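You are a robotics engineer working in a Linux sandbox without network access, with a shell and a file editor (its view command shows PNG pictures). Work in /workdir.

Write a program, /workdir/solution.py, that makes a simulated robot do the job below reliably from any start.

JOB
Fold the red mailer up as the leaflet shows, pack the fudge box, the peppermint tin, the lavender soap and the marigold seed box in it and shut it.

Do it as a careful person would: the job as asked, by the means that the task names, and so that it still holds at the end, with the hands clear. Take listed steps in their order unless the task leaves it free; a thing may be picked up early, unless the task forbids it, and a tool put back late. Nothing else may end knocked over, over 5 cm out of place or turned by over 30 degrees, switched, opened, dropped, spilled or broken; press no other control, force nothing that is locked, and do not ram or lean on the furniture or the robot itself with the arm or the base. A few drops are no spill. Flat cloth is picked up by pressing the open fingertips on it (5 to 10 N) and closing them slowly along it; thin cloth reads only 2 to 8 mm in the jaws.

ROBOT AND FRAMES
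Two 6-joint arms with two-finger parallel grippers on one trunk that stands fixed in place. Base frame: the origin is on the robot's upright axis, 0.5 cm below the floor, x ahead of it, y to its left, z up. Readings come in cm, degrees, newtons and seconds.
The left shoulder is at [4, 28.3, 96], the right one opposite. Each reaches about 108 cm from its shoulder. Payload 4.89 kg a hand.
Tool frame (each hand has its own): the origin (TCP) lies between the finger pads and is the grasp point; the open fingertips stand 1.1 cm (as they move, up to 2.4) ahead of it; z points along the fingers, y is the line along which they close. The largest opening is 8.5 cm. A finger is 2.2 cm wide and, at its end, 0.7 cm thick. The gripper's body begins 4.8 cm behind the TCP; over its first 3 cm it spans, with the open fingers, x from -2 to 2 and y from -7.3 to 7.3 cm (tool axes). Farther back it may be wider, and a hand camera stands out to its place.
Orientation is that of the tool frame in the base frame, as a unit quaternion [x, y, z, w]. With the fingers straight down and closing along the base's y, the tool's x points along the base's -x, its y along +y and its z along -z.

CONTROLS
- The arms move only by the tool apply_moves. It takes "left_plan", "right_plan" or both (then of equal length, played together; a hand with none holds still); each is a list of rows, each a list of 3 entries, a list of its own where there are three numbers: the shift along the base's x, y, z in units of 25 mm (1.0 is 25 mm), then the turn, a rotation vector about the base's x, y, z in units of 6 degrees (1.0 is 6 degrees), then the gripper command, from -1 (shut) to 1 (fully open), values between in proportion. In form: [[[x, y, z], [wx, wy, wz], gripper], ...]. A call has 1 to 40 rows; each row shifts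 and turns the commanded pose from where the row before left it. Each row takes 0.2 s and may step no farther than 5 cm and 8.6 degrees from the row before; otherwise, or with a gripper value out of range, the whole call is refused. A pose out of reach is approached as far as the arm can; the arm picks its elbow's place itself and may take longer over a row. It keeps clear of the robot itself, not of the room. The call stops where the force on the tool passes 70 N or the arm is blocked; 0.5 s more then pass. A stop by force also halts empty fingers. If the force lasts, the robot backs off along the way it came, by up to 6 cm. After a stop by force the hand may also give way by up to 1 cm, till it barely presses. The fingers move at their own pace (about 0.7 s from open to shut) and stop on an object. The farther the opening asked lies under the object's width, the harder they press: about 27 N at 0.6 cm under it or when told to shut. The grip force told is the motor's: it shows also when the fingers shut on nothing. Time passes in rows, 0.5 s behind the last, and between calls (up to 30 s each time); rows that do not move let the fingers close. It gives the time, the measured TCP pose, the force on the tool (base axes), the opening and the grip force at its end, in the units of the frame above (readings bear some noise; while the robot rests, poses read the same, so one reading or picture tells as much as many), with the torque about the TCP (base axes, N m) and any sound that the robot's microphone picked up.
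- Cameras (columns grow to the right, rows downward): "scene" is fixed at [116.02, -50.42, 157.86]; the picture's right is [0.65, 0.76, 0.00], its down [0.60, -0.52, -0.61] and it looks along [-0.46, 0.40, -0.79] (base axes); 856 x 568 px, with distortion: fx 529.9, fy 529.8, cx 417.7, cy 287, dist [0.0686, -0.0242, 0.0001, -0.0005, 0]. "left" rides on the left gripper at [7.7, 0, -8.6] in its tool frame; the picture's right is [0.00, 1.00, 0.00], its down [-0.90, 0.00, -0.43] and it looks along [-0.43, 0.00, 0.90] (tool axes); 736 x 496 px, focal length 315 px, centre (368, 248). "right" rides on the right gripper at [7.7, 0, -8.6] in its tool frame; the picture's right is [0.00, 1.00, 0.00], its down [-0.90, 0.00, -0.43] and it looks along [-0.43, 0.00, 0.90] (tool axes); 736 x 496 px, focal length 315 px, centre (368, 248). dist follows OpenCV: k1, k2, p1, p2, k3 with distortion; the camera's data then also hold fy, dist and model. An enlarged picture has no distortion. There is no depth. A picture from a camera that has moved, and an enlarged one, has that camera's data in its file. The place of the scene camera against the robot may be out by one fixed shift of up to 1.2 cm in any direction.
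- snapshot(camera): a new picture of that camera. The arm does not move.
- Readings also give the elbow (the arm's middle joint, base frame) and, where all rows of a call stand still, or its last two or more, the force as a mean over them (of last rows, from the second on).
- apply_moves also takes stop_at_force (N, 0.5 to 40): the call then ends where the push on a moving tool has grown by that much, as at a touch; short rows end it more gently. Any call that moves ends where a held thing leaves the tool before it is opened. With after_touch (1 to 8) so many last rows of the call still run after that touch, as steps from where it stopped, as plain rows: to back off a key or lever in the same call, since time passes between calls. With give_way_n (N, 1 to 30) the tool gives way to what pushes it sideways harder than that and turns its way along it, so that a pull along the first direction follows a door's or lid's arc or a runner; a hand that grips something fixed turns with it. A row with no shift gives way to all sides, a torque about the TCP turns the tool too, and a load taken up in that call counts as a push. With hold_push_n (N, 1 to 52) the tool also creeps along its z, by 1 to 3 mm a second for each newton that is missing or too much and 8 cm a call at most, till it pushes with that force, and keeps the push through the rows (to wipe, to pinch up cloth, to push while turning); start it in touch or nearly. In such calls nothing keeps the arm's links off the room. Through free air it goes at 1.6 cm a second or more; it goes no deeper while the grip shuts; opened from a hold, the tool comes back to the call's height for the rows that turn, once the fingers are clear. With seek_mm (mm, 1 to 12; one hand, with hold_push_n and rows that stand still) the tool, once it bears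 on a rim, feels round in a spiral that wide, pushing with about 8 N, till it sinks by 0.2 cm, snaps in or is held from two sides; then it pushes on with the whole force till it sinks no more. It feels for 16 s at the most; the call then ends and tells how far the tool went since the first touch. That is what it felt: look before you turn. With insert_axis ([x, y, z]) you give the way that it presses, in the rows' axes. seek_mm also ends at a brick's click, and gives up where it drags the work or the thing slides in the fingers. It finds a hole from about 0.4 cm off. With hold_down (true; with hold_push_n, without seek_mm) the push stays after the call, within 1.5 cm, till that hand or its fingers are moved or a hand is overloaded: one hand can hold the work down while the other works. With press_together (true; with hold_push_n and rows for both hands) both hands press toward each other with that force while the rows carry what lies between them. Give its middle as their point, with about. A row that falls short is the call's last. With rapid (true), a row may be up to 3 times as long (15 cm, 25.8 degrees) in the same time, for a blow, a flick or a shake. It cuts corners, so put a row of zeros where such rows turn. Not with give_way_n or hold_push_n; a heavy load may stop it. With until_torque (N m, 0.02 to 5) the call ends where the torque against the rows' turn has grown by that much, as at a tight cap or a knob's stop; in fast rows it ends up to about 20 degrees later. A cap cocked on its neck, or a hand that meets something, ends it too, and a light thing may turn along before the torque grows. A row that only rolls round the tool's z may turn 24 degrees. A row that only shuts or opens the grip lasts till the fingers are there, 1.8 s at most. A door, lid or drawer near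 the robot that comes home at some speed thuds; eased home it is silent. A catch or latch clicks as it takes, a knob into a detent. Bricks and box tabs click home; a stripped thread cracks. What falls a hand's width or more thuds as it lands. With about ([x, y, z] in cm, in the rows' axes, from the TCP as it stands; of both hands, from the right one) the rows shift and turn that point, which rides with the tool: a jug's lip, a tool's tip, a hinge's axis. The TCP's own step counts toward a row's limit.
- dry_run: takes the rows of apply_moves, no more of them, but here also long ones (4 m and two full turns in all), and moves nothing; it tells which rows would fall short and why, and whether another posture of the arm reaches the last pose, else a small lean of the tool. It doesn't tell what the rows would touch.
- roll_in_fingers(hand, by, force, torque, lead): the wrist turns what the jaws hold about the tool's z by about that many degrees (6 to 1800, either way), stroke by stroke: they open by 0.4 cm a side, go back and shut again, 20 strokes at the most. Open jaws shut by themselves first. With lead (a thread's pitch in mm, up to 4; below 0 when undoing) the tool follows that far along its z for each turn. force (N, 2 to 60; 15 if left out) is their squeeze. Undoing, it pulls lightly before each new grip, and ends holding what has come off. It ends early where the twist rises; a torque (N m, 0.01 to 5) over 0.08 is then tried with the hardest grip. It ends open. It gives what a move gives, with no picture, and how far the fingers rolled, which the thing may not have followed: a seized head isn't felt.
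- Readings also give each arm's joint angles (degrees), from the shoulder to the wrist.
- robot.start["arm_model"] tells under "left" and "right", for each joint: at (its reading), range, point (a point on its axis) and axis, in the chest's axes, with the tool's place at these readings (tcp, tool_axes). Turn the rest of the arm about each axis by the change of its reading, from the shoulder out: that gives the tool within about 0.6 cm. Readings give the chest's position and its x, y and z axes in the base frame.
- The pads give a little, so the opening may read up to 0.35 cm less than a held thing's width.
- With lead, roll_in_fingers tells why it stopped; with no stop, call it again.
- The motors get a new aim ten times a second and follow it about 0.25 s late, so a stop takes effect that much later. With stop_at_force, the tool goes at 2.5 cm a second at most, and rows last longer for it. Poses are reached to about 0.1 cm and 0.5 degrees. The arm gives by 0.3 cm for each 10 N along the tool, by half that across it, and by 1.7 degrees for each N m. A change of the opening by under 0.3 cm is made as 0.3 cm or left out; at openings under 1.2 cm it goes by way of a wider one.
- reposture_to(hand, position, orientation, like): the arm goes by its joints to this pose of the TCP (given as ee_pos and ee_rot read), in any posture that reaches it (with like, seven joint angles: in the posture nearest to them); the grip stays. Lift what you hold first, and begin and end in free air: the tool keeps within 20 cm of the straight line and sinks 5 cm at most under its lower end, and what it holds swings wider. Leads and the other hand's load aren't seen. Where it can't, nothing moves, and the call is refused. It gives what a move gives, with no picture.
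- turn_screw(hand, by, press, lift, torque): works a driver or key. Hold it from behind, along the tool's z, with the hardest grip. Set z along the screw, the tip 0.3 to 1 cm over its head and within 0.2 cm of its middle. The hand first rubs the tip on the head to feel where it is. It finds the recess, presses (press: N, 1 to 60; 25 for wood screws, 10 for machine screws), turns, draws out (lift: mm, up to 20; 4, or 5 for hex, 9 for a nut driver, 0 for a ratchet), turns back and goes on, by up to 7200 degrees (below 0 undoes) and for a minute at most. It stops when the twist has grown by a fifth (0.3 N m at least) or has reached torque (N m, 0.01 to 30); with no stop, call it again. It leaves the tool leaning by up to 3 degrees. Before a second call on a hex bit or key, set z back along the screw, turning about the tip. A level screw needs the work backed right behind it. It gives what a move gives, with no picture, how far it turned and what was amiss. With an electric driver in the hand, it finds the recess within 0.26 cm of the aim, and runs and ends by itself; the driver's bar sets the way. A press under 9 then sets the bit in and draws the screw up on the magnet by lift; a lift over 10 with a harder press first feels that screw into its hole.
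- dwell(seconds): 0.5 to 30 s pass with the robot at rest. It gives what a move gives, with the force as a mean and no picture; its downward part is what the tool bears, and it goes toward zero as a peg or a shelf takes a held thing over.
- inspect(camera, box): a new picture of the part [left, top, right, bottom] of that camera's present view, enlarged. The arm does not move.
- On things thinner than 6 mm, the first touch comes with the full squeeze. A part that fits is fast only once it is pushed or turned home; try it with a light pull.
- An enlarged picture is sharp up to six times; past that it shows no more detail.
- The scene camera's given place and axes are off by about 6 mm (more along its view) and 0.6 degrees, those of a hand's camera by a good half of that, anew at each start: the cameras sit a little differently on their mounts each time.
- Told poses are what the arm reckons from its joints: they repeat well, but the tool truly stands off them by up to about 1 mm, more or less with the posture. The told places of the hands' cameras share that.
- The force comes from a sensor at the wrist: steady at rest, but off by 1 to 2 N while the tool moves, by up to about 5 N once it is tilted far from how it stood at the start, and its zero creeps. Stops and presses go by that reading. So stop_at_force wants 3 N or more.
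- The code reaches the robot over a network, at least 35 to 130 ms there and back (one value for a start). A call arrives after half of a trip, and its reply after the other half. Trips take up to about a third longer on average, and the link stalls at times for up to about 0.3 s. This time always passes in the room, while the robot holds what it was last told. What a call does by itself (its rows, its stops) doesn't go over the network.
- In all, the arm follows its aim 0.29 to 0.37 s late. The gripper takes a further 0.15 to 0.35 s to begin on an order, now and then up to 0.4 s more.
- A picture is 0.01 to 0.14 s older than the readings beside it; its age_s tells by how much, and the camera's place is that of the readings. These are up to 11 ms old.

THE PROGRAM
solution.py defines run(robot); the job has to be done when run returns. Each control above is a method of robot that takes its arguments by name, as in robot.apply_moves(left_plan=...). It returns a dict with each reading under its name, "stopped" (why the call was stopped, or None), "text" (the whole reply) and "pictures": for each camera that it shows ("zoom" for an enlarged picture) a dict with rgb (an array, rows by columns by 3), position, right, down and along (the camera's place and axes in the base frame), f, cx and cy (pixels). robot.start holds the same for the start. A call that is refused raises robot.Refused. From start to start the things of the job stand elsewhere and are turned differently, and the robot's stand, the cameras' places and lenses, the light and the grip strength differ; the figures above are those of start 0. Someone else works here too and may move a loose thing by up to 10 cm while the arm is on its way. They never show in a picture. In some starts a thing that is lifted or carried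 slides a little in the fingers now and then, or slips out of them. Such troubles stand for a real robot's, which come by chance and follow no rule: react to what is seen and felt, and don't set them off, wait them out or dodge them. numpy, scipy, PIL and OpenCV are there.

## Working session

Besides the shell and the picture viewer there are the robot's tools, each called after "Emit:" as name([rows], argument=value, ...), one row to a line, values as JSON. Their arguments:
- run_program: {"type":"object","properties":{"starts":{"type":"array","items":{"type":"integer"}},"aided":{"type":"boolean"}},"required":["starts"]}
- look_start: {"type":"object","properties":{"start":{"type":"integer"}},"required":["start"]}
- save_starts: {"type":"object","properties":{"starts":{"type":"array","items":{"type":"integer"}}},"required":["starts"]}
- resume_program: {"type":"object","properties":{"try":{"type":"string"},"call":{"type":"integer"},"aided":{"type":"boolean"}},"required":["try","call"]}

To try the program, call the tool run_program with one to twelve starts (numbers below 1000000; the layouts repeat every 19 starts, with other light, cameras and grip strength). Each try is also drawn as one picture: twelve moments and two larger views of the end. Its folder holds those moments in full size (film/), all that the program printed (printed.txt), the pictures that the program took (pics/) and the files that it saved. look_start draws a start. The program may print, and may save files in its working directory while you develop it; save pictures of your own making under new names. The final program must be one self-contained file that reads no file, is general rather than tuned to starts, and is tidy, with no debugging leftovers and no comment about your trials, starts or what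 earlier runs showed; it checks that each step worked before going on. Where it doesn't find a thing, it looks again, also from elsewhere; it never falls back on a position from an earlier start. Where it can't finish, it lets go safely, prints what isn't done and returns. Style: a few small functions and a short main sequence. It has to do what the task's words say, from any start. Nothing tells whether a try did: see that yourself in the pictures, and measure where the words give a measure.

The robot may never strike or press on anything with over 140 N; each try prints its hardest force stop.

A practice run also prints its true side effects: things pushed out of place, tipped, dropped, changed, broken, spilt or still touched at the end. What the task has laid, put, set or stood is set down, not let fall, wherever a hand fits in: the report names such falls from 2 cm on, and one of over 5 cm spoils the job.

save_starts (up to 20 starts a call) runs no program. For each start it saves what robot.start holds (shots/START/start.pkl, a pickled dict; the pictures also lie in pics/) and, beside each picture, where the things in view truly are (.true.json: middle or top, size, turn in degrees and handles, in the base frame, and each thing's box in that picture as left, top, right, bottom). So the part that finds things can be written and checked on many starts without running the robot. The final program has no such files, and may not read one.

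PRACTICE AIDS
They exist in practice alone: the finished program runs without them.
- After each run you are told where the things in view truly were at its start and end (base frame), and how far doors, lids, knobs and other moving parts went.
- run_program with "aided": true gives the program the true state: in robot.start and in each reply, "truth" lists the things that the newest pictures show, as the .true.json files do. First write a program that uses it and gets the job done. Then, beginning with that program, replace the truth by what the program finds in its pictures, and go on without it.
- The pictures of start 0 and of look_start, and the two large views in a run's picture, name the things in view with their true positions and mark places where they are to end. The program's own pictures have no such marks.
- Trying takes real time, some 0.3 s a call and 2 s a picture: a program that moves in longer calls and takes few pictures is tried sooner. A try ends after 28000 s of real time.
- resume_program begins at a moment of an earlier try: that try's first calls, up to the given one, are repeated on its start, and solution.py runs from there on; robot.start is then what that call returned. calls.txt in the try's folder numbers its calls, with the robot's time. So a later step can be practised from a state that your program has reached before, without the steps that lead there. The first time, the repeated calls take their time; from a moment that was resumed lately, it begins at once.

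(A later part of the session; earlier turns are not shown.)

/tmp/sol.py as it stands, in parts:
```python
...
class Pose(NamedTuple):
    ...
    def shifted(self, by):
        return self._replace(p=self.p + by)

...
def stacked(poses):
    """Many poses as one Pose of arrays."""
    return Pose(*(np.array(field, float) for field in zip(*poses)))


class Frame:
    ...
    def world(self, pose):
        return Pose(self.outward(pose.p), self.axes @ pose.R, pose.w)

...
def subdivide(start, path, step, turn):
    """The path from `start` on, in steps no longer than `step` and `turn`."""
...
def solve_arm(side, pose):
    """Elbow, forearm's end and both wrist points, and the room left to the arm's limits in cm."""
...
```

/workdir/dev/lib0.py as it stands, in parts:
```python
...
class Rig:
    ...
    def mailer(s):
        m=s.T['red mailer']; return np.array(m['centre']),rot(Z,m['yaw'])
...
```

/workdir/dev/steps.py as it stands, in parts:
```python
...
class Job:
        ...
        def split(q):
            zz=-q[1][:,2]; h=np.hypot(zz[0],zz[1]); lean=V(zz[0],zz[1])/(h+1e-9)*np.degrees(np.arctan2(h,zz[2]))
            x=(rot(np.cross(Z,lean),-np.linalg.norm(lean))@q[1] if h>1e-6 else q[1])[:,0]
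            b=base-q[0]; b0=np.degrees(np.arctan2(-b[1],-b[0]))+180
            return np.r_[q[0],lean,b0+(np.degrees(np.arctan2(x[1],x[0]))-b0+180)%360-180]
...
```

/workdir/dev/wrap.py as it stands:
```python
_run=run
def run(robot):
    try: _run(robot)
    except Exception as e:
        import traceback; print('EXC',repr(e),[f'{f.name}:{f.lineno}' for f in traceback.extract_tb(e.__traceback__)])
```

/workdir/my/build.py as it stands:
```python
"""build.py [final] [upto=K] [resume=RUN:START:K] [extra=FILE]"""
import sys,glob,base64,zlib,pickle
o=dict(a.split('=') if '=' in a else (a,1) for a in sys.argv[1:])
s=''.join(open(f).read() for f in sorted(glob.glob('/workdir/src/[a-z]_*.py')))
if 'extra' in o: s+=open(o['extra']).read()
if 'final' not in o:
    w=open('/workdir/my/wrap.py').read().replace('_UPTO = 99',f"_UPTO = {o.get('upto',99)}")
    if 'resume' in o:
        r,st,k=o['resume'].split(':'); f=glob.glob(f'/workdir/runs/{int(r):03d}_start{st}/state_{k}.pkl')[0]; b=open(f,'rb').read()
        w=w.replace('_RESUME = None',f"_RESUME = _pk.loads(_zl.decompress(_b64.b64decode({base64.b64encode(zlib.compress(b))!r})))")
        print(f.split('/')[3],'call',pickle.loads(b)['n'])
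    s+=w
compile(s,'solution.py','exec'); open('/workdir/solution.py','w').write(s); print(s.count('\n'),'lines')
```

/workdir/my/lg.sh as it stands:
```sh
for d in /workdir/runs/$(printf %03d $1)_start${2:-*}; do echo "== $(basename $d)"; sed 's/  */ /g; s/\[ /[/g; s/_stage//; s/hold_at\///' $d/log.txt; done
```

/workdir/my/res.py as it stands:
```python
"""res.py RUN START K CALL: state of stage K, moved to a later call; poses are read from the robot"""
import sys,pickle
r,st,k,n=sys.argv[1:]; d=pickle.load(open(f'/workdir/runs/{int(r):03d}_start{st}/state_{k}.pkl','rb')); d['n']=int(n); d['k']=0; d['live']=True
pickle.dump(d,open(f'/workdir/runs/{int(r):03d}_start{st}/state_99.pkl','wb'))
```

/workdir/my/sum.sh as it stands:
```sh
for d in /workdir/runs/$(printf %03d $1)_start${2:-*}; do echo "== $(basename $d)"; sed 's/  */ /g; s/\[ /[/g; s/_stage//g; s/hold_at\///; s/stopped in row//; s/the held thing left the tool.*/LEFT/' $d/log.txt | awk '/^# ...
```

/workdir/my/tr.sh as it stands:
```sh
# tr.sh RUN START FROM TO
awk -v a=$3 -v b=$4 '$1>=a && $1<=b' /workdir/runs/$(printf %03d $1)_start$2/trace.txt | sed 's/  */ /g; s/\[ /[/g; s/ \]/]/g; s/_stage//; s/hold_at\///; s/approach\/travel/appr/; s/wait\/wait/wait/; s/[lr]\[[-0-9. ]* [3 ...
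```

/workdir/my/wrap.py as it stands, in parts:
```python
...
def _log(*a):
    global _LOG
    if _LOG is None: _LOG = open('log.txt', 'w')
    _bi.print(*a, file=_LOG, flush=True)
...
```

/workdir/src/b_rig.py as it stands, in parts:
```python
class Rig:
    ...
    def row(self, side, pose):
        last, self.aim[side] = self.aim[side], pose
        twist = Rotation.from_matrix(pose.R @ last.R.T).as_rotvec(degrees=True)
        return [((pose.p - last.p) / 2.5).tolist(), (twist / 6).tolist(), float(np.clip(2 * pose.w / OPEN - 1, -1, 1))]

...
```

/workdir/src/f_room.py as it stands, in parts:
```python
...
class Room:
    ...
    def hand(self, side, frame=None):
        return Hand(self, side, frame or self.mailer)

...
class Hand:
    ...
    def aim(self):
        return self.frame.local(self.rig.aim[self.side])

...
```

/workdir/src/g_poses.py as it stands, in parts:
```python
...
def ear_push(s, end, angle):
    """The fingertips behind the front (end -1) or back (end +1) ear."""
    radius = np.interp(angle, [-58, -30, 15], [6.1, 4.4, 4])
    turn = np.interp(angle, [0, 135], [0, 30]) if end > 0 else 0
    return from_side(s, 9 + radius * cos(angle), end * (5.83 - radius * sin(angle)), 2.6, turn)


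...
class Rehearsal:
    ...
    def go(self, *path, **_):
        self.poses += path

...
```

Emit:
run_program(starts=[5,7,9,12,13,14,15,16,18], aided=true)

```text
start 5: the program ran to its end; ended at 837 s after 440 calls; force stops 3, the hardest at 70 N; side effects: none; picture: runs/054_start5/film.png
truly, at the start (base frame, cm): red mailer middle [73.9, -4.4, 74.7], turned 18.0 degrees; fudge box middle [42.8, 13.9, 75.6], turned -149.0 degrees; red mailer inside top [73.8, -4.0, 74.8], turned 18.0 degrees; peppermint tin middle [44.3, 0.2, 75.5], turned 156.0 degrees; lavender soap middle [102.8, -14.0, 75.5], turned 33.0 degrees; marigold seed box middle [101.2, -5.8, 75.5], turned -26.0 degrees; mailer leaflet middle [68.5, 36.1, 87.8], turned -1.0 degrees; red mailer tuck flap middle [65.9, 20.1, 74.7], turned to -0.0 degrees (shut 90.0, open 0.0); red mailer lid middle [68.5, 12.2, 74.7], turned to -0.0 degrees (shut 90.0, open 0.0); red mailer right lid wing middle [78.4, 15.5, 74.7], turned to 0.0 degrees (shut 90.0, open 0.0); red mailer left front ear middle [65.7, -16.2, 74.7], turned to -0.0 degrees (shut 90.0, open 0.0); red mailer left lid wing middle [58.4, 9.0, 74.7], turned to 0.0 degrees (shut 90.0, open 0.0); red mailer back wall middle [71.1, 4.0, 74.7], turned to -0.0 degrees (shut 90.0, open 0.0); red mailer right back ear middle [82.1, 7.5, 74.7], turned to 0.0 degrees (shut 90.0, open 0.0); red mailer front wall middle [76.6, -12.7, 74.7], turned to 0.0 degrees (shut 90.0, open 0.0); red mailer left outer wall middle [62.0, -8.3, 74.7], turned to -0.0 degrees (shut 90.0, open 0.0)
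truly, at the end (base frame, cm): red mailer middle [56.3, -0.4, 74.7], turned -59.0 degrees; fudge box middle [35.7, -12.8, 75.6], turned -61.0 degrees; red mailer inside top [56.7, -0.2, 74.8], turned -59.0 degrees; peppermint tin middle [85.8, 11.0, 75.5], turned 159.0 degrees; lavender soap middle [102.8, -14.0, 75.5], turned 33.0 degrees; marigold seed box middle [101.2, -5.8, 75.5], turned -26.0 degrees; mailer leaflet middle [68.5, 36.1, 87.8], turned -1.0 degrees; red mailer left lid wing middle [56.4, 12.0, 86.5], turned to 0.3 degrees (shut 90.0, open 0.0); black piano key middle [65.8, 62.3, 75.9], turned -90.0 degrees; red mailer left inner wall middle [47.3, 14.3, 80.9], turned to 1.1 degrees (shut 90.0, open 0.0)
truly, parts that move: red mailer tuck flap turns from 90 (shut) to 0 (open) degrees: -0 at the start, -0 to 2.1 on the way, 0.9 at the end; red mailer lid turns from 90 (shut) to 0 (open) degrees: -0 at the start, -16 to 17.7 on the way, 1.5 at the end; red mailer right lid wing turns from 90 (shut) to 0 (open) degrees: 0 at the start, 0 to 1.5 on the way, 0.5 at the end; red mailer left front ear turns from 90 (shut) to 0 (open) degrees: -0 at the start, -48.9 to 160.9 on the way, 92.2 at the end; red mailer left lid wing turns from 90 (shut) to 0 (open) degrees: 0 at the start, 0 to 0.3 on the way, 0.3 at the end; red mailer back wall turns from 90 (shut) to 0 (open) degrees: -0 at the start, -0 to 159.4 on the way, 84.9 at the end; red mailer right back ear turns from 90 (shut) to 0 (open) degrees: 0 at the start, -69 to 146 on the way, 81 at the end; red mailer front wall turns from 90 (shut) to 0 (open) degrees: 0 at the start, 0 to 152 on the way, 90 at the end
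Stopped because an arm was held up: stopped in row 5 (left hand): the force on the tool passed its limit at 70 N (the readings are from after the stop); the commanded pose is now the measured one. Not done: locking the right side, locking the left side, the right lid wing, the left lid wing, the tuck flap, packing the fudge box, packing the peppermint tin, packing the lavender soap, packing the marigold seed box, shutting the lid.

start 7: the program ran to its end; ended at 1350 s after 705 calls; force stops 0; side effects: none; picture: runs/054_start7/film.png
truly, at the start (base frame, cm): red mailer middle [63.4, -5.1, 75.0], turned -36.0 degrees; fudge box middle [33.6, -14.4, 75.8], turned -28.0 degrees; red mailer inside top [63.6, -4.8, 75.2], turned -36.0 degrees; peppermint tin middle [39.4, -3.9, 75.7], turned 94.0 degrees; lavender soap middle [104.2, -13.9, 75.9], turned 93.0 degrees; marigold seed box middle [96.8, 5.4, 75.8], turned 174.0 degrees; red mailer left lid wing middle [65.1, 15.2, 75.0], turned to 0.0 degrees (shut 90.0, open 0.0); red mailer left back ear middle [59.2, 8.6, 75.0], turned to 0.0 degrees (shut 90.0, open 0.0); red mailer left wall top middle [50.5, 4.2, 75.0], turned to 0.0 degrees (shut 90.0, open 0.0); red mailer left inner wall middle [47.7, 6.3, 75.0], turned to 0.0 degrees (shut 90.0, open 0.0); red mailer left outer wall middle [53.3, 2.2, 75.0], turned to -0.0 degrees (shut 90.0, open 0.0); mailer leaflet middle [75.9, 33.2, 88.2], turned 0.0 degrees; red mailer lid middle [73.6, 9.0, 75.0], turned to -0.0 degrees (shut 90.0, open 0.0); red mailer back wall middle [68.6, 2.0, 75.0], turned to -0.0 degrees (shut 90.0, open 0.0); red mailer tuck flap middle [78.5, 15.7, 75.0], turned to -0.0 degrees (shut 90.0,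 open 0.0); red mailer front wall middle [58.3, -12.2, 75.0], turned to 0.0 degrees (shut 90.0, open 0.0)
truly, at the end (base frame, cm): mailer leaflet middle [75.9, 33.2, 88.2], turned 0.0 degrees
truly, parts that move: red mailer left lid wing turns from 90 (shut) to 0 (open) degrees: 0 at the start, 0 to 149.6 on the way, 88.1 at the end; red mailer left back ear turns from 90 (shut) to 0 (open) degrees: 0 at the start, -57.4 to 143.8 on the way, 89.5 at the end; red mailer left wall top turns from 90 (shut) to 0 (open) degrees: 0 at the start, 0 to 99.2 on the way, 94 at the end; red mailer left inner wall turns from 90 (shut) to 0 (open) degrees: 0 at the start, 0 to 109.6 on the way, 86.2 at the end; red mailer left outer wall turns from 90 (shut) to 0 (open) degrees: -0 at the start, -0 to 90.4 on the way, 89.6 at the end; red mailer lid turns from 90 (shut) to 0 (open) degrees: -0 at the start, -10.4 to 91.5 on the way, 91.5 at the end; red mailer back wall turns from 90 (shut) to 0 (open) degrees: -0 at the start, -0 to 155.9 on the way, 90.3 at the end; red mailer tuck flap turns from 90 (shut) to 0 (open) degrees: -0 at the start, -0 to 116.9 on the way, 88.1 at the end

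start 9: the program ran to its end; ended at 1243 s after 666 calls; force stops 0; side effects: none; picture: runs/054_start9/film.png
truly, at the start (base frame, cm): red mailer middle [70.5, -40.2, 74.7], turned -123.0 degrees; fudge box middle [79.7, 3.7, 75.6], turned 54.0 degrees; red mailer inside top [70.8, -40.4, 74.8], turned -123.0 degrees; peppermint tin middle [75.8, -5.4, 75.5], turned -6.0 degrees; lavender soap middle [73.3, -66.4, 75.5], turned -54.0 degrees; marigold seed box middle [71.6, -81.5, 75.4], turned -171.0 degrees; red mailer right inner wall middle [59.8, -56.4, 74.7], turned to 0.0 degrees (shut 90.0, open 0.0); red mailer right wall top middle [61.7, -53.6, 74.7], turned to 0.0 degrees (shut 90.0, open 0.0); red mailer right front ear middle [56.9, -45.1, 74.7], turned to -0.0 degrees (shut 90.0, open 0.0); red mailer right outer wall middle [63.6, -50.7, 74.7], turned to -0.0 degrees (shut 90.0, open 0.0); red mailer right back ear middle [71.4, -54.6, 74.7], turned to 0.0 degrees (shut 90.0, open 0.0); red mailer left front ear middle [69.5, -25.9, 74.7], turned to -0.0 degrees (shut 90.0, open 0.0); red mailer front wall middle [63.1, -35.4, 74.7], turned to 0.0 degrees (shut 90.0, open 0.0)
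truly, at the end (base frame, cm): red mailer right wall top middle [67.5, -31.8, 81.0], turned to 80.7 degrees (shut 90.0, open 0.0); red mailer right lid wing middle [67.9, -31.1, 78.4], turned to 89.1 degrees (shut 90.0, open 0.0); red mailer right outer wall middle [67.3, -32.1, 77.8], turned to 89.6 degrees (shut 90.0, open 0.0); red mailer right inner wall middle [67.6, -31.5, 78.0], turned to 98.6 degrees (shut 90.0, open 0.0); red mailer lid middle [70.9, -23.5, 80.7], turned to 91.5 degrees (shut 90.0, open 0.0); red mailer front wall middle [65.5, -21.3, 77.8], turned to 89.4 degrees (shut 90.0, open 0.0); red mailer tuck flap middle [65.8, -21.4, 77.7], turned to 88.1 degrees (shut 90.0, open 0.0)
truly, parts that move: red mailer right inner wall turns from 90 (shut) to 0 (open) degrees: 0 at the start, 0 to 110 on the way, 98.6 at the end; red mailer right wall top turns from 90 (shut) to 0 (open) degrees: 0 at the start, -0.4 to 91.2 on the way, 80.7 at the end; red mailer right front ear turns from 90 (shut) to 0 (open) degrees: -0 at the start, -40.8 to 157.8 on the way, 89.5 at the end; red mailer right outer wall turns from 90 (shut) to 0 (open) degrees: -0 at the start, -0.4 to 90.3 on the way, 89.6 at the end; red mailer right back ear turns from 90 (shut) to 0 (open) degrees: 0 at the start, -51.1 to 139.2 on the way, 89.5 at the end; red mailer left front ear turns from 90 (shut) to 0 (open) degrees: -0 at the start, -40.8 to 159.4 on the way, 89.6 at the end; red mailer front wall turns from 90 (shut) to 0 (open) degrees: 0 at the start, 0 to 150.5 on the way, 89.4 at the end; red mailer back wall turns from 90 (shut) to 0 (open) degrees: -0 at the start, -0 to 153.9 on the way, 90.9 at the end

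start 12: the program ran to its end; ended at 329 s after 155 calls; force stops 0; side effects: gift fudge broken; picture: runs/054_start12/film.png
truly, at the start (base frame, cm): red mailer middle [64.1, -28.5, 74.2], turned 15.0 degrees; fudge box middle [44.6, -4.8, 75.0], turned -112.0 degrees; red mailer inside top [64.0, -28.1, 74.4], turned 15.0 degrees; peppermint tin middle [32.0, -23.0, 75.0], turned -24.0 degrees; lavender soap middle [94.2, -35.1, 75.1], turned 33.0 degrees; marigold seed box middle [103.3, -9.3, 74.9], turned -49.0 degrees; red mailer left front ear middle [55.3, -39.8, 74.2], turned to -0.0 degrees (shut 90.0, open 0.0); mailer leaflet middle [67.0, 15.1, 87.3], turned -5.0 degrees; red mailer front wall middle [66.4, -37.0, 74.2], turned to 0.0 degrees (shut 90.0, open 0.0); red mailer left outer wall middle [52.1, -31.7, 74.2], turned to -0.0 degrees (shut 90.0, open 0.0); red mailer left wall top middle [48.7, -32.6, 74.2], turned to 0.0 degrees (shut 90.0, open 0.0); red mailer left inner wall middle [45.4, -33.5, 74.2], turned to 0.0 degrees (shut 90.0, open 0.0); red mailer tuck flap middle [57.5, -3.7, 74.2], turned to -0.0 degrees (shut 90.0, open 0.0); red mailer left back ear middle [50.8, -23.1, 74.2], turned to 0.0 degrees (shut 90.0, open 0.0); red mailer lid middle [59.6, -11.7, 74.2], turned to -0.0 degrees (shut 90.0, open 0.0); red mailer right front ear middle [77.5, -33.9, 74.2], turned to -0.0 degrees (shut 90.0, open 0.0)
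truly, at the end (base frame, cm): red mailer middle [57.8, -34.6, 74.2], turned -9.0 degrees; fudge box middle [34.1, 7.3, 75.0], turned -120.0 degrees; red mailer inside top [57.8, -34.2, 74.4], turned -9.0 degrees; peppermint tin middle [89.9, -7.0, 75.0], turned -158.0 degrees; lavender soap middle [94.2, -35.1, 75.1], turned 33.0 degrees; marigold seed box middle [103.3, -9.3, 74.9], turned -49.0 degrees; red mailer front wall middle [56.8, -40.3, 77.3], turned to 87.8 degrees (shut 90.0, open 0.0); red mailer left front ear middle [45.6, -39.7, 77.2], turned to -30.2 degrees (shut 90.0, open 0.0); red mailer right front ear middle [67.6, -43.3, 77.2], turned to -30.2 degrees (shut 90.0, open 0.0); note d piano key middle [61.7, 47.0, 74.9], turned -96.0 degrees; black piano key middle [63.6, 41.4, 75.4], turned -96.0 degrees; note a piano key middle [62.3, 52.4, 74.9], turned -96.0 degrees; red mailer left outer wall middle [45.4, -32.5, 74.2], turned to 0.1 degrees (shut 90.0, open 0.0); red mailer left wall top middle [42.0, -31.9, 74.2], turned to -0.0 degrees (shut 90.0, open 0.0); black piano key middle [65.3, 57.5, 75.4], turned -96.0 degrees; red mailer left inner wall middle [38.6, -31.4, 74.2], turned to -0.0 degrees (shut 90.0, open 0.0)
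truly, parts that move: red mailer left front ear turns from 90 (shut) to 0 (open) degrees: -0 at the start, -60 to -0 on the way, -30.2 at the end; red mailer front wall turns from 90 (shut) to 0 (open) degrees: 0 at the start, 0 to 155.5 on the way, 87.8 at the end; red mailer left outer wall turns from 90 (shut) to 0 (open) degrees: -0 at the start, -0 to 0.2 on the way, 0.1 at the end; red mailer left wall top turns from 90 (shut) to 0 (open) degrees: 0 at the start, 0 to 0 on the way, -0 at the end; red mailer left inner wall turns from 90 (shut) to 0 (open) degrees: 0 at the start, 0 to 0 on the way, -0 at the end; red mailer tuck flap turns from 90 (shut) to 0 (open) degrees: -0 at the start, -0 to -0 on the way, 0 at the end; red mailer left back ear turns from 90 (shut) to 0 (open) degrees: 0 at the start, 0 to 0 on the way, 0 at the end; red mailer lid turns from 90 (shut) to 0 (open) degrees: -0 at the start, -0 to -0 on the way, -0 at the end
Stopped because an arm was held up: out of reach. Not done: the back wall, the left ears, the right ears, raising the right side, raising the left side, locking the right side, locking the left side, the right lid wing, the left lid wing, the tuck flap, packing the fudge box, packing the peppermint tin, packing the lavender soap, packing the marigold seed box, shutting the lid.

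start 13: the program ran to its end; ended at 1242 s after 671 calls; force stops 1, the hardest at 72 N; side effects: none; picture: runs/054_start13/film.png
truly, at the start (base frame, cm): red mailer middle [62.1, 5.6, 73.7], turned -171.0 degrees; fudge box middle [31.7, -17.3, 74.6], turned 98.0 degrees; red mailer inside top [62.2, 5.2, 73.9], turned -171.0 degrees; peppermint tin middle [41.3, -7.0, 74.4], turned -176.0 degrees; lavender soap middle [87.1, -11.5, 74.5], turned 130.0 degrees; marigold seed box middle [97.3, 0.1, 74.5], turned 81.0 degrees; mailer leaflet middle [71.5, 31.5, 86.9], turned -1.0 degrees; red mailer left front ear middle [72.1, 16.0, 73.7], turned to -0.0 degrees (shut 90.0, open 0.0); red mailer front wall middle [60.8, 14.3, 73.7], turned to 0.0 degrees (shut 90.0, open 0.0); red mailer left outer wall middle [74.5, 7.6, 73.7], turned to -0.0 degrees (shut 90.0, open 0.0); red mailer left wall top middle [77.9, 8.1, 73.7], turned to 0.0 degrees (shut 90.0, open 0.0); red mailer left inner wall middle [81.3, 8.7, 73.7], turned to 0.0 degrees (shut 90.0, open 0.0); red mailer tuck flap middle [66.2, -19.8, 73.7], turned to -0.0 degrees (shut 90.0, open 0.0); red mailer right lid wing middle [54.5, -13.3, 73.7], turned to 0.0 degrees (shut 90.0, open 0.0); red mailer left back ear middle [74.9, -1.1, 73.7], turned to 0.0 degrees (shut 90.0, open 0.0); red mailer right front ear middle [49.4, 12.4, 73.7], turned to -0.0 degrees (shut 90.0, open 0.0)
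truly, at the end (base frame, cm): red mailer middle [58.7, -5.5, 73.7], turned -55.0 degrees; mailer leaflet middle [71.4, 31.7, 86.9], turned -1.0 degrees; note d piano key middle [54.7, 64.5, 74.4], turned -86.0 degrees
truly, parts that move: red mailer left front ear turns from 90 (shut) to 0 (open) degrees: -0 at the start, -60.6 to 154.9 on the way, 89.5 at the end; red mailer front wall turns from 90 (shut) to 0 (open) degrees: 0 at the start, 0 to 155.6 on the way, 89.4 at the end; red mailer left outer wall turns from 90 (shut) to 0 (open) degrees: -0 at the start, -0 to 90.4 on the way, 89.6 at the end; red mailer left wall top turns from 90 (shut) to 0 (open) degrees: 0 at the start, -0.1 to 98.1 on the way, 93.9 at the end; red mailer left inner wall turns from 90 (shut) to 0 (open) degrees: 0 at the start, -0.1 to 110.3 on the way, 86.4 at the end; red mailer tuck flap turns from 90 (shut) to 0 (open) degrees: -0 at the start, -0 to 114.4 on the way, 88.1 at the end; red mailer right lid wing turns from 90 (shut) to 0 (open) degrees: 0 at the start, 0 to 154 on the way, 89 at the end; red mailer left back ear turns from 90 (shut) to 0 (open) degrees: 0 at the start, -61.8 to 147.3 on the way, 89.5 at the end

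start 14: the program ran to its end; ended at 480 s after 275 calls; force stops 0; side effects: none; picture: runs/054_start14/film.png
truly, at the start (base frame, cm): red mailer middle [58.1, -49.9, 75.0], turned -31.0 degrees; fudge box middle [46.5, -18.3, 75.9], turned 9.0 degrees; red mailer inside top [58.3, -49.6, 75.1], turned -31.0 degrees; peppermint tin middle [57.1, -20.5, 75.7], turned 172.0 degrees; lavender soap middle [93.9, -58.4, 75.9], turned -160.0 degrees; marigold seed box middle [77.4, -76.0, 75.7], turned -101.0 degrees; red mailer front wall middle [53.7, -57.5, 75.0], turned to 0.0 degrees (shut 90.0, open 0.0); red mailer left front ear middle [43.8, -51.5, 75.0], turned to -0.0 degrees (shut 90.0, open 0.0); red mailer left outer wall middle [47.4, -43.6, 75.0], turned to -0.0 degrees (shut 90.0, open 0.0); red mailer left lid wing middle [58.0, -29.5, 75.0], turned to 0.0 degrees (shut 90.0, open 0.0); red mailer right front ear middle [63.6, -63.2, 75.0], turned to -0.0 degrees (shut 90.0, open 0.0); red mailer left wall top middle [44.4, -41.8, 75.0], turned to 0.0 degrees (shut 90.0, open 0.0); red mailer left inner wall middle [41.4, -40.0, 75.0], turned to 0.0 degrees (shut 90.0, open 0.0); red mailer right outer wall middle [68.9, -56.3, 75.0], turned to -0.0 degrees (shut 90.0, open 0.0); red mailer back wall middle [62.6, -42.3, 75.0], turned to -0.0 degrees (shut 90.0, open 0.0); red mailer left back ear middle [52.7, -36.6, 75.0], turned to 0.0 degrees (shut 90.0, open 0.0)
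truly, at the end (base frame, cm): red mailer middle [44.4, -20.6, 75.0], turned -30.0 degrees; fudge box middle [89.8, -47.0, 75.9], turned -3.0 degrees; red mailer inside top [44.6, -20.2, 75.1], turned -30.0 degrees; peppermint tin middle [88.1, -69.0, 75.7], turned 162.0 degrees; lavender soap middle [93.9, -58.4, 75.9], turned -160.0 degrees; marigold seed box middle [77.4, -76.0, 75.7], turned -101.0 degrees; red mailer tuck flap middle [49.4, -11.9, 94.6], turned to 1.0 degrees (shut 90.0, open 0.0); red mailer right lid wing middle [57.6, -18.8, 86.5], turned to 0.2 degrees (shut 90.0, open 0.0); red mailer right front ear middle [50.4, -32.3, 78.0], turned to -32.1 degrees (shut 90.0, open 0.0); red mailer lid middle [48.6, -13.4, 86.5], turned to 0.4 degrees (shut 90.0, open 0.0); red mailer front wall middle [41.5, -25.5, 78.1], turned to 89.1 degrees (shut 90.0, open 0.0); red mailer right inner wall middle [61.1, -30.4, 75.0], turned to 0.4 degrees (shut 90.0, open 0.0); red mailer right wall top middle [58.2, -28.7, 75.0], turned to -0.5 degrees (shut 90.0, open 0.0); red mailer right outer wall middle [55.2, -26.9, 75.0], turned to 0.1 degrees (shut 90.0, open 0.0); red mailer right back ear middle [57.8, -19.9, 77.7], turned to -24.5 degrees (shut 90.0, open 0.0)
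truly, parts that move: red mailer front wall turns from 90 (shut) to 0 (open) degrees: 0 at the start, 0 to 156.3 on the way, 89.1 at the end; red mailer left front ear turns from 90 (shut) to 0 (open) degrees: -0 at the start, -62.7 to -0 on the way, -32.1 at the end; red mailer left outer wall turns from 90 (shut) to 0 (open) degrees: -0 at the start, -0 to 1.6 on the way, 0.1 at the end; red mailer left lid wing turns from 90 (shut) to 0 (open) degrees: 0 at the start, 0 to 0.2 on the way, 0.2 at the end; red mailer right front ear turns from 90 (shut) to 0 (open) degrees: -0 at the start, -62.7 to -0 on the way, -32.1 at the end; red mailer left wall top turns from 90 (shut) to 0 (open) degrees: 0 at the start, -0.1 to 0 on the way, -0.1 at the end; red mailer left inner wall turns from 90 (shut) to 0 (open) degrees: 0 at the start, 0 to 0 on the way, -0 at the end; red mailer right outer wall turns from 90 (shut) to 0 (open) degrees: -0 at the start, -0.2 to 1.9 on the way, 0.1 at the end
Stopped because an arm was held up: stopped in row 1 (left hand): the arm was blocked (hand on the robot's body); the commanded pose is now the measured one. Not done: the left ears, the right ears, raising the right side, raising the left side, locking the right side, locking the left side, the right lid wing, the left lid wing, the tuck flap, packing the fudge box, packing the peppermint tin, packing the lavender soap, packing the marigold seed box, shutting the lid.

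start 15: the program ran to its end; ended at 1401 s after 761 calls; force stops 0; side effects: none; picture: runs/054_start15/film.png
truly, at the start (base frame, cm): red mailer middle [67.7, -5.6, 73.7], turned -9.0 degrees; fudge box middle [41.2, -14.4, 74.5], turned 69.0 degrees; red mailer inside top [67.8, -5.2, 73.8], turned -9.0 degrees; peppermint tin middle [40.9, 14.2, 74.4], turned 110.0 degrees; lavender soap middle [102.8, 0.6, 74.5], turned -70.0 degrees; marigold seed box middle [95.5, 11.9, 74.4], turned 49.0 degrees; mailer leaflet middle [68.4, 38.2, 86.8], turned 4.0 degrees; red mailer tuck flap middle [71.6, 19.8, 73.7], turned to -0.0 degrees (shut 90.0, open 0.0); red mailer front wall middle [66.4, -14.2, 73.7], turned to 0.0 degrees (shut 90.0, open 0.0); red mailer left front ear middle [55.0, -12.4, 73.7], turned to -0.0 degrees (shut 90.0, open 0.0); red mailer lid middle [70.3, 11.7, 73.7], turned to -0.0 degrees (shut 90.0, open 0.0); red mailer right front ear middle [77.7, -15.9, 73.7], turned to -0.0 degrees (shut 90.0, open 0.0); red mailer left lid wing middle [59.9, 13.3, 73.7], turned to 0.0 degrees (shut 90.0, open 0.0); red mailer right lid wing middle [80.7, 10.1, 73.7], turned to 0.0 degrees (shut 90.0, open 0.0); red mailer left outer wall middle [55.3, -3.7, 73.7], turned to -0.0 degrees (shut 90.0, open 0.0); red mailer left wall top middle [51.9, -3.2, 73.7], turned to 0.0 degrees (shut 90.0, open 0.0)
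truly, at the end (base frame, cm): mailer leaflet middle [68.4, 38.2, 86.8], turned 4.0 degrees
truly, parts that move: red mailer tuck flap turns from 90 (shut) to 0 (open) degrees: -0 at the start, -0 to 110.2 on the way, 88.3 at the end; red mailer front wall turns from 90 (shut) to 0 (open) degrees: 0 at the start, 0 to 154.8 on the way, 89.3 at the end; red mailer left front ear turns from 90 (shut) to 0 (open) degrees: -0 at the start, -57.7 to 155.4 on the way, 89.5 at the end; red mailer lid turns from 90 (shut) to 0 (open) degrees: -0 at the start, -1.1 to 91.3 on the way, 91.2 at the end; red mailer right front ear turns from 90 (shut) to 0 (open) degrees: -0 at the start, -57.7 to 160.8 on the way, 89.5 at the end; red mailer left lid wing turns from 90 (shut) to 0 (open) degrees: 0 at the start, 0 to 152.5 on the way, 88 at the end; red mailer right lid wing turns from 90 (shut) to 0 (open) degrees: 0 at the start, 0 to 153.2 on the way, 89 at the end; red mailer left outer wall turns from 90 (shut) to 0 (open) degrees: -0 at the start, -0 to 90.4 on the way, 89.6 at the end

start 16: the program ran to its end; ended at 1161 s after 616 calls; force stops 0; side effects: none; picture: runs/054_start16/film.png
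truly, at the start (base frame, cm): red mailer middle [65.3, -7.8, 74.0], turned 2.0 degrees; fudge box middle [36.1, -20.1, 74.8], turned -16.0 degrees; red mailer inside top [65.3, -7.4, 74.1], turned 2.0 degrees; peppermint tin middle [43.9, 4.2, 74.7], turned 127.0 degrees; lavender soap middle [105.0, -12.7, 74.8], turned -98.0 degrees; marigold seed box middle [93.5, -3.8, 74.8], turned -144.0 degrees; mailer leaflet middle [69.7, 32.5, 87.1], turned -2.0 degrees; red mailer tuck flap middle [64.2, 17.9, 74.0], turned to -0.0 degrees (shut 90.0, open 0.0); red mailer right lid wing middle [75.1, 10.1, 74.0], turned to 0.0 degrees (shut 90.0, open 0.0); red mailer lid middle [64.6, 9.6, 74.0], turned to -0.0 degrees (shut 90.0, open 0.0); red mailer left lid wing middle [54.0, 9.2, 74.0], turned to 0.0 degrees (shut 90.0, open 0.0); red mailer right back ear middle [76.4, 1.3, 74.0], turned to 0.0 degrees (shut 90.0, open 0.0); red mailer back wall middle [64.9, 1.0, 74.0], turned to -0.0 degrees (shut 90.0, open 0.0); red mailer front wall middle [65.7, -16.6, 74.0], turned to 0.0 degrees (shut 90.0, open 0.0); red mailer left front ear middle [54.2, -17.0, 74.0], turned to -0.0 degrees (shut 90.0, open 0.0); red mailer right front ear middle [77.1, -16.0, 74.0], turned to -0.0 degrees (shut 90.0, open 0.0)
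truly, at the end (base frame, cm): mailer leaflet middle [69.7, 32.5, 87.1], turned -2.0 degrees; brass thumb nut middle [68.9, 56.7, 74.6], turned -180.0 degrees
truly, parts that move: red mailer tuck flap turns from 90 (shut) to 0 (open) degrees: -0 at the start, -0 to 105.9 on the way, 88.1 at the end; red mailer right lid wing turns from 90 (shut) to 0 (open) degrees: 0 at the start, 0 to 151.9 on the way, 89.1 at the end; red mailer lid turns from 90 (shut) to 0 (open) degrees: -0 at the start, -10.7 to 91.5 on the way, 91.5 at the end; red mailer left lid wing turns from 90 (shut) to 0 (open) degrees: 0 at the start, 0 to 147.3 on the way, 88.6 at the end; red mailer right back ear turns from 90 (shut) to 0 (open) degrees: 0 at the start, -68.6 to 146.2 on the way, 89.5 at the end; red mailer back wall turns from 90 (shut) to 0 (open) degrees: -0 at the start, -0 to 159.3 on the way, 90.9 at the end; red mailer front wall turns from 90 (shut) to 0 (open) degrees: 0 at the start, 0 to 154.3 on the way, 89.4 at the end; red mailer left front ear turns from 90 (shut) to 0 (open) degrees: -0 at the start, -56 to 158.2 on the way, 89.5 at the end

start 18: the program ran to its end; ended at 1207 s after 666 calls; force stops 0; side effects: none; picture: runs/054_start18/film.png
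truly, at the start (base frame, cm): red mailer middle [61.7, -35.9, 74.0], turned -56.0 degrees; fudge box middle [35.1, -15.0, 74.8], turned 168.0 degrees; red mailer inside top [62.1, -35.6, 74.1], turned -56.0 degrees; peppermint tin middle [44.7, 0.7, 74.8], turned 1.0 degrees; lavender soap middle [92.7, -58.3, 74.8], turned 131.0 degrees; marigold seed box middle [90.3, -36.5, 74.7], turned -142.0 degrees; red mailer left inner wall middle [50.8, -19.8, 74.0], turned to 0.0 degrees (shut 90.0, open 0.0); red mailer left back ear middle [62.4, -21.5, 74.0], turned to 0.0 degrees (shut 90.0, open 0.0); red mailer front wall middle [54.5, -40.8, 74.0], turned to 0.0 degrees (shut 90.0, open 0.0); red mailer left wall top middle [52.7, -22.7, 74.0], turned to 0.0 degrees (shut 90.0, open 0.0); red mailer left lid wing middle [70.2, -17.3, 74.0], turned to 0.0 degrees (shut 90.0, open 0.0); red mailer left outer wall middle [54.7, -25.5, 74.0], turned to -0.0 degrees (shut 90.0, open 0.0); red mailer left front ear middle [48.1, -31.3, 74.0], turned to -0.0 degrees (shut 90.0, open 0.0); red mailer right front ear middle [61.1, -50.2, 74.0], turned to -0.0 degrees (shut 90.0, open 0.0); mailer leaflet middle [90.6, -5.9, 87.1], turned -47.0 degrees; red mailer lid middle [76.1, -26.0, 74.0], turned to -0.0 degrees (shut 90.0, open 0.0)
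truly, at the end (base frame, cm): 
truly, parts that move: red mailer left inner wall turns from 90 (shut) to 0 (open) degrees: 0 at the start, 0 to 110.3 on the way, 85.7 at the end; red mailer left back ear turns from 90 (shut) to 0 (open) degrees: 0 at the start, -55.3 to 148.1 on the way, 89.5 at the end; red mailer front wall turns from 90 (shut) to 0 (open) degrees: 0 at the start, 0 to 155 on the way, 89.7 at the end; red mailer left wall top turns from 90 (shut) to 0 (open) degrees: 0 at the start, -0.4 to 98.1 on the way, 94.2 at the end; red mailer left lid wing turns from 90 (shut) to 0 (open) degrees: 0 at the start, 0 to 152.5 on the way, 88.6 at the end; red mailer left outer wall turns from 90 (shut) to 0 (open) degrees: -0 at the start, -0.3 to 90.4 on the way, 89.6 at the end; red mailer left front ear turns from 90 (shut) to 0 (open) degrees: -0 at the start, -58.1 to 159 on the way, 89.5 at the end; red mailer right front ear turns from 90 (shut) to 0 (open) degrees: -0 at the start, -58.1 to 159.3 on the way, 89.5 at the end
```

```bash
cd /workdir; sh my/sum.sh 54 | grep -v LEFT | cut -c1-170
```

```text
== 054_start12
#1  24 front/push_blank/clear_zone/move_aside/pick_up/squeeze heard: crack
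#2  TROUBLE 106 an arm was held up: out of reach ['back', 'hold_at', 'move']
#2 the back wall call 113 t=222
#2  TROUBLE 121 an arm was held up: out of reach ['back', 'hold_at', 'move']
#2 the back wall call 128 t=257
#2  TROUBLE 136 an arm was held up: out of reach ['back', 'hold_at', 'move']
#2 the back wall call 143 t=292
#2  TROUBLE 151 an arm was held up: out of reach ['back', 'hold_at', 'move']
#2 PRINT Stopped because an arm was held up: out of reach. 
#2 END 155 t=329 fw=88 lfe=-30 rfe=-30
== 054_start13
#1  STOP 67 front/push_blank/push_along/follow  5 (right hand): the force on the tool passed 
#1  TROUBLE 67 an arm was held up:  5 (right hand): the force on the tool passed its limit at 72 N (the readings are from after the stop); the commanded pose is now the m
#1 the front wall call 78 t=138
#3  TROUBLE 237 an arm was held up: out of reach ['ear', 'fold_ear', 'go', 'move']
#3 the left ears call 248 t=417
#16  MOVED 656 shut/lid/close_lid/see fudge box [0.1 0. -0.4]
#16 END 671 t=1242 bw=91 fw=89 lbe=90 lfe=90 liw=86 llw=88 low=90 lwt=94 l=92 rbe=90 rfe=90 riw=88 rlw=89 row=90 rwt=92 tf=88
== 054_start14
#3  TROUBLE 234 an arm was held up: out of reach ['ear', 'fold_ear', 'go', 'move']
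#3  STOP 236 let_go  1 (left hand): the arm was blocked (hand on t
#3 the left ears call 247 t=422
#3  TROUBLE 265 an arm was held up: out of reach ['ear', 'fold_ear', 'go', 'move']
#3  STOP 267 let_go  1 (left hand): the arm was blocked (hand on t
#3 PRINT Stopped because an arm was held up:  1 (left hand): the arm was blocked (hand on the robot's body); the commanded pose is now the measured one. 
#3 END 275 t=480 bw=77 fw=89 lbe=85 lfe=-32 rbe=-24 rfe=-32
== 054_start15
#3  TROUBLE 246 an arm was held up: out of reach ['ear', 'fold_ear', 'go', 'move']
#3 the left ears call 257 t=445
#3  TROUBLE 269 an arm was held up: out of reach ['ear', 'fold_ear', 'go', 'move']
#3 the left ears call 280 t=486
#3  TROUBLE 292 an arm was held up: out of reach ['ear', 'fold_ear', 'go', 'move']
#3 the left ears call 303 t=528
#16  MOVED 746 shut/lid/close_lid/see peppermint tin [0.2 0.2 -0.4]
#16  MOVED 746 shut/lid/close_lid/see marigold seed box [0.3 0.3 -0.3]
#16 END 761 t=1401 bw=91 fw=89 lbe=90 lfe=90 liw=86 llw=88 low=90 lwt=94 l=91 rbe=90 rfe=90 riw=87 rlw=89 row=90 rwt=92 tf=88
== 054_start16
#16  MOVED 587 shut/lid/press/approach/travel/see marigold seed box [0.2 -0.2 -0.3]
#16  MOVED 601 shut/lid/close_lid/see lavender soap [0.4 0.1 0. ]
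#16 END 616 t=1161 bw=91 fw=89 lbe=90 lfe=90 liw=86 llw=89 low=90 lwt=94 l=92 rbe=90 rfe=90 riw=97 rlw=89 row=90 rwt=82 tf=88
== 054_start18
#16 shutting the lid call 636 t=1154
#16  MOVED 642 shut/lid/press/see fudge box [0.1 -0.4 0. ]
#16  MOVED 642 shut/lid/press/see peppermint tin [0.1 -0.4 0. ]
#16  MOVED 651 shut/lid/close_lid/see marigold seed box [0.3 -0.3 0. ]
#16 END 666 t=1206 bw=91 fw=90 lbe=90 lfe=90 liw=86 llw=89 low=90 lwt=94 l=92 rbe=90 rfe=90 riw=88 rlw=89 row=90 rwt=91 tf=88
== 054_start5
#7  STOP 335 roll/right_back/approach/travel  12 (left hand): the force on the tool passed 
#7  TROUBLE 335 an arm was held up:  12 (left hand): the force on the tool passed its limit at 70 N (the readings are from after the stop); the commanded pose is now the 
#7 locking the right side call 343 t=642
#7  TROUBLE 385 the jaws read 0.32 cm on 3 layers of card ['roll', 'roll_side', 'expect']
#7 locking the right side call 393 t=741
#7  STOP 408 roll/right_back  4 (left hand): the force on the tool passed i
#7  TROUBLE 408 an arm was held up:  4 (left hand): the force on the tool passed its limit at 70 N (the readings are from after the stop); the commanded pose is now the m
#7 locking the right side call 416 t=787
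#7  STOP 432 roll/right_back  5 (left hand): the force on the tool passed i
#7  TROUBLE 432 an arm was held up:  5 (left hand): the force on the tool passed its limit at 70 N (the readings are from after the stop); the commanded pose is now the m
#7 PRINT Stopped because an arm was held up:  5 (left hand): the force on the tool passed its limit at 70 N (the readings are from after the stop); the commanded pose is 
#7 END 440 t=837 bw=85 fw=90 lbe=84 lfe=92 low=36 lwt=7 rbe=81 rfe=88 row=27
== 054_start7
#7  TROUBLE 278 the side's inner half caught on something ['roll', 'roll_side']
#7 locking the right side call 286 t=556
#7  TROUBLE 331 the jaws read 6.23 cm on 3 layers of card ['roll', 'roll_side', 'expect']
#7 locking the right side call 339 t=658
#8  TROUBLE 389 the side's inner half caught on something ['roll', 'roll_side']
#8 locking the left side call 397 t=779
#13  538 pack/travel heard: thud
#16 END 705 t=1349 bw=90 fw=90 lbe=90 lfe=90 liw=86 llw=88 low=90 lwt=94 l=92 rbe=90 rfe=90 riw=93 rlw=89 row=90 rwt=86 tf=88
== 054_start9
#16  MOVED 632 shut/lid/pinch/see fudge box [0.1 0.3 -0.3]
#16  MOVED 633 shut/lid/see fudge box [-0.5 0. 0. ]
#16  MOVED 633 shut/lid/see peppermint tin [-0.5 0.1 0. ]
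#16 END 666 t=1243 bw=91 fw=89 lbe=90 lfe=90 liw=87 llw=90 low=90 lwt=92 l=92 rbe=90 rfe=90 riw=99 rlw=89 row=90 rwt=81 tf=88
```

```bash
cd /workdir && sh my/lg.sh 54 14 | awk '/^#2/,0' | cut -c1-140; sh my/tr.sh 54 14 232 236; sed -n '234,236p' runs/054_start14/calls.txt | cut -c1-300; for s in 13 15; do sh my/lg.sh 54 $s | awk '/^#3/,/^#4/' | grep -E 'place|TROUBLE' | cut -c1-60; done; sh my/lg.sh 43 11 | awk '/^#3/,/^#4/' | grep -E 'place|TROUBLE' | cut -c1-60; sh my/tr.sh 54 13 237 237;  sh my/tr.sh 54 15 246 246; sh my/tr.sh 54 15 269 269; sh my/tr.sh 54 15 292 292
```

```text
#2 the back wall call 125 t=226
 place 11 [44.1 -22.3] -98
 place 10 [44.1 -20.3] -32
 place 10 [44.1 -20.3] -32
 loc 130 p40 pinch 0.1 n608 e[0 1 1] -0 lfe=-32
 loc 148 p43 crease_back/measure 0.2 n98 e[1 -1 1] -1 bw=30
 meas 148 p43 back:30 | 
 loc 159 p46 fold_back/get_under 0.3 n90 e[-1 0 1] 0 
 STOP 204 back/fold_back stopped in row 3 (left hand): the held thing left the tool; 
 loc 210 p49 measure 0.3 n169 e[-1 -1 1] -0 bw=92 fw=81 lbe=-25 rbe=-25
 meas 210 p49 back:93 | 
 loc 216 p52 measure 0.1 n310 e[-1 -1 1] -1 
 meas 216 p52 back:93 front:87 | 
#3 the left ears call 216 t=365
 place 5 [44.1 -20.6] -30
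 loc 221 p55 pinch 0.1 n212 e[0 -1 1] -0 
 TROUBLE 234 an arm was held up: out of reach ['ear', 'fold_ear', 'go', 'move']
 STOP 236 let_go stopped in row 1 (left hand): the arm was blocked (hand on t
 loc 247 p58 measure 0.3 n351 e[-1 -1 1] -1 bw=79 fw=89 lbe=82
 meas 247 p58 back ear:60 front ear:-33 back:81 front:90 | 
#3 the left ears call 247 t=422
 place 5 [44.4 -20.6] -30
 loc 252 p61 pinch 0.1 n246 e[-1 0 1] -1 
 TROUBLE 265 an arm was held up: out of reach ['ear', 'fold_ear', 'go', 'move']
 STOP 267 let_go stopped in row 1 (left hand): the arm was blocked (hand on t
PRINT Stopped because an arm was held up: stopped in row 1 (left hand): the arm was blocked (hand on the robot's body); the commanded pose i
END 275 t=480 bw=77 fw=89 lbe=85 lfe=-32 rbe=-24 rfe=-32
232 fold_ear/appr l[-18.9 -0. 6.6] F[0 -1 -3] w0.0 g22 r[4.7 -5.6 6.] F[-1 -1 7] w0.29 g23 e[1 0 1] -1 
233 appr/wait l[-18.9 -0. 6.6] F[0 0 -3] w0.0 g22 r[4.7 -5.6 6.] F[0 -1 6] w0.29 g24 e[1 0 1] -1 
234 ear/fold_ear l[-18.4 -6.9 5.1] F[0 0 -2] w0.0 g22 r[4.7 -5.7 6.] F[-1 -2 9] w0.29 g23 e[1 0 1] -1 
235 let_go l[-18.4 -6.9 5.1] F[2 0 -2] w1.96 r[4.7 -5.7 6.] F[-1 -1 8] w0.29 g24 e[1 0 1] -1 
236 let_go l[-18.3 -6.8 5.1] F[1 0 -2] w2.0 r[4.7 -5.6 6.] F[0 0 2] w0.29 g23 e[1 0 1] -1 
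234 403.0 s apply_moves
235 404.2 s apply_moves
236 404.9 s apply_moves
 place 4 [53.4 -7.8] -55
 TROUBLE 237 an arm was held up: out of reach ['ear', 'fold_
 place 1 [53.6 -7.9] -54
 place 3 [56.6 -2. ] -44
 TROUBLE 246 an arm was held up: out of reach ['ear', 'fold_
 place 0 [56.9 -2.2] -45
 TROUBLE 269 an arm was held up: out of reach ['ear', 'fold_
 place 0 [57. -2.2] -45
 TROUBLE 292 an arm was held up: out of reach ['ear', 'fold_
 place 0 [57.3 -2.2] -45
 place 4 [54.1 -5.5] -49
 TROUBLE 218 an arm was held up: out of reach ['ear', 'fold_
 place 1 [54.3 -5.5] -49
237 ear/fold_ear l[-18.2 -10.2 4.3] F[-1 -2 -3] w0.0 g48 r[4.8 -5.6 5.9] F[-1 0 5] w0.27 g61 e[2 1 0] 1 
246 ear/fold_ear l[-18.2 -9.6 4.4] F[-1 0 2] w0.0 g29 r[4.8 -5.6 5.9] F[-1 0 5] w0.29 g31 e[2 -1 0] 0 
269 ear/fold_ear l[-18.1 -10.1 4.4] F[0 -1 2] w0.0 g27 r[4.7 -5.6 5.9] F[0 0 4] w0.29 g31 e[1 0 0] 1 
292 ear/fold_ear l[-18.2 -10.2 4.4] F[0 -1 1] w0.0 g28 r[4.7 -5.6 5.9] F[0 0 4] w0.29 g32 e[0 0 0] -0 
```

View /workdir/runs/054_start14/film.png

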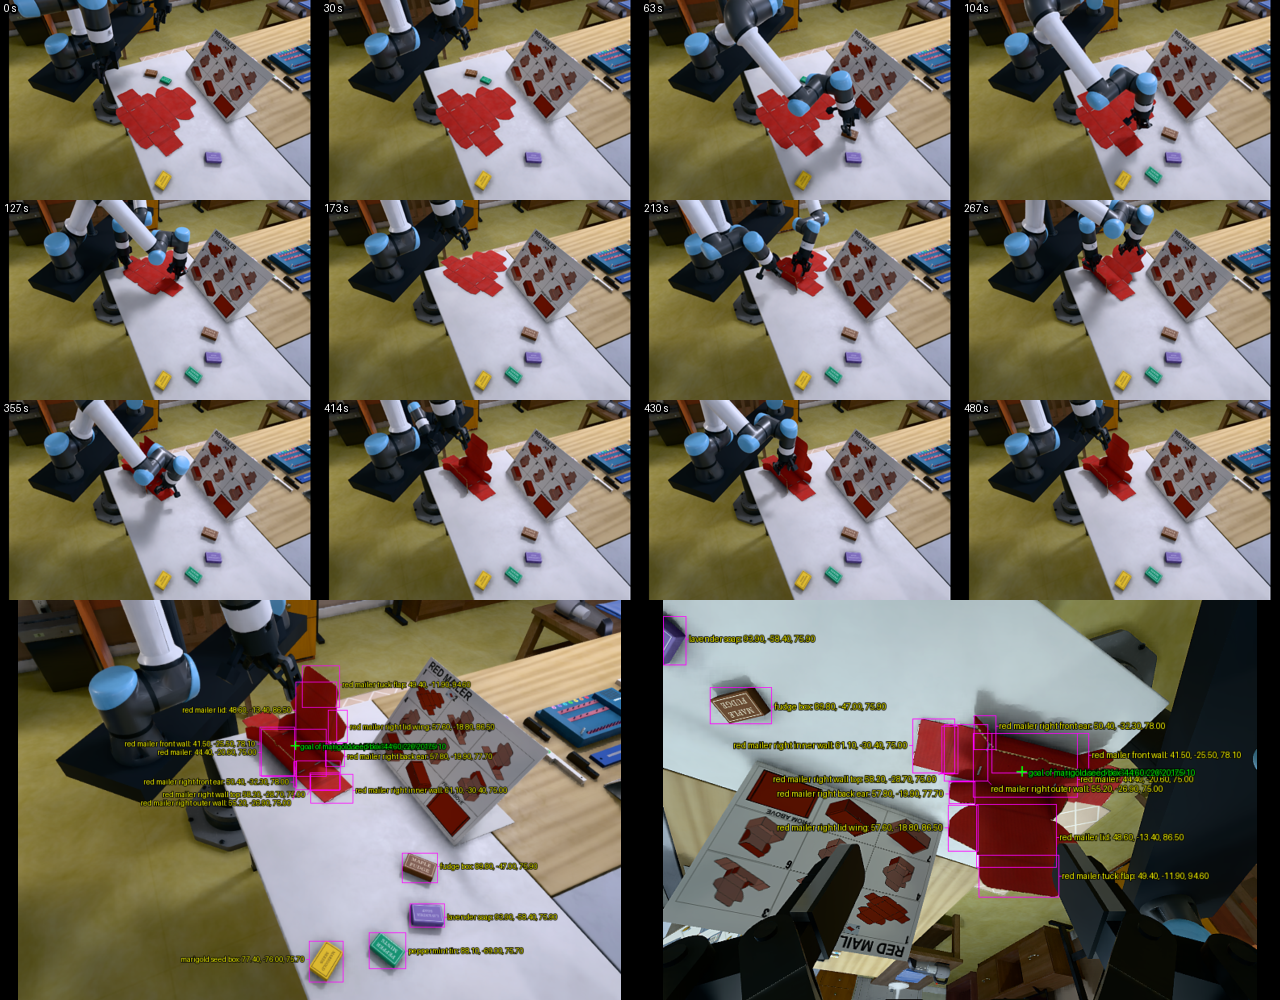

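```bash
cd /workdir && cat > /tmp/x6.py <<'EOF'
def exp(room):
    s=-1; hand=room.hand(s); rig=room.rig
    behind=ear_push(s,-1,-58)
    def short(t): return ' | '.join(l for l in t.split('\n') if not l.startswith(('left_','right_','chest','time','truth')) or 'left_joint' in l or 'left_elbow' in l)[:900]
    keep=dict(rig.aim)
    poses=subdivide(rig.aim[s],[room.mailer.world(p) for p in (behind.shifted(4*s*X),behind)],3.5,8)
    plan=[rig.row(s,p) for p in poses]; rig.aim=keep
    _log(short(rig.robot.r.dry_run(left_plan=plan)['text']))
    _log(solve_arm(s,stacked(poses))[1], solve_arm(s,stacked(poses))[0][3][3], solve_arm(s,stacked(poses))[0][2][3], solve_arm(s,stacked(poses))[0][1][3])
    try: hand.go(behind.shifted(4*s*X),behind)
    except Trouble as e: _log(e)
    _log(short(rig.reading['text']))
def stages(): yield 'e', exp, {}
def rest(*a): pass
EOF
python3 my/res.py 54 15 3 245; python3 my/build.py resume=54:15:99 extra=/tmp/x6.py
```

```text
054_start15 call 245
1888 lines
```

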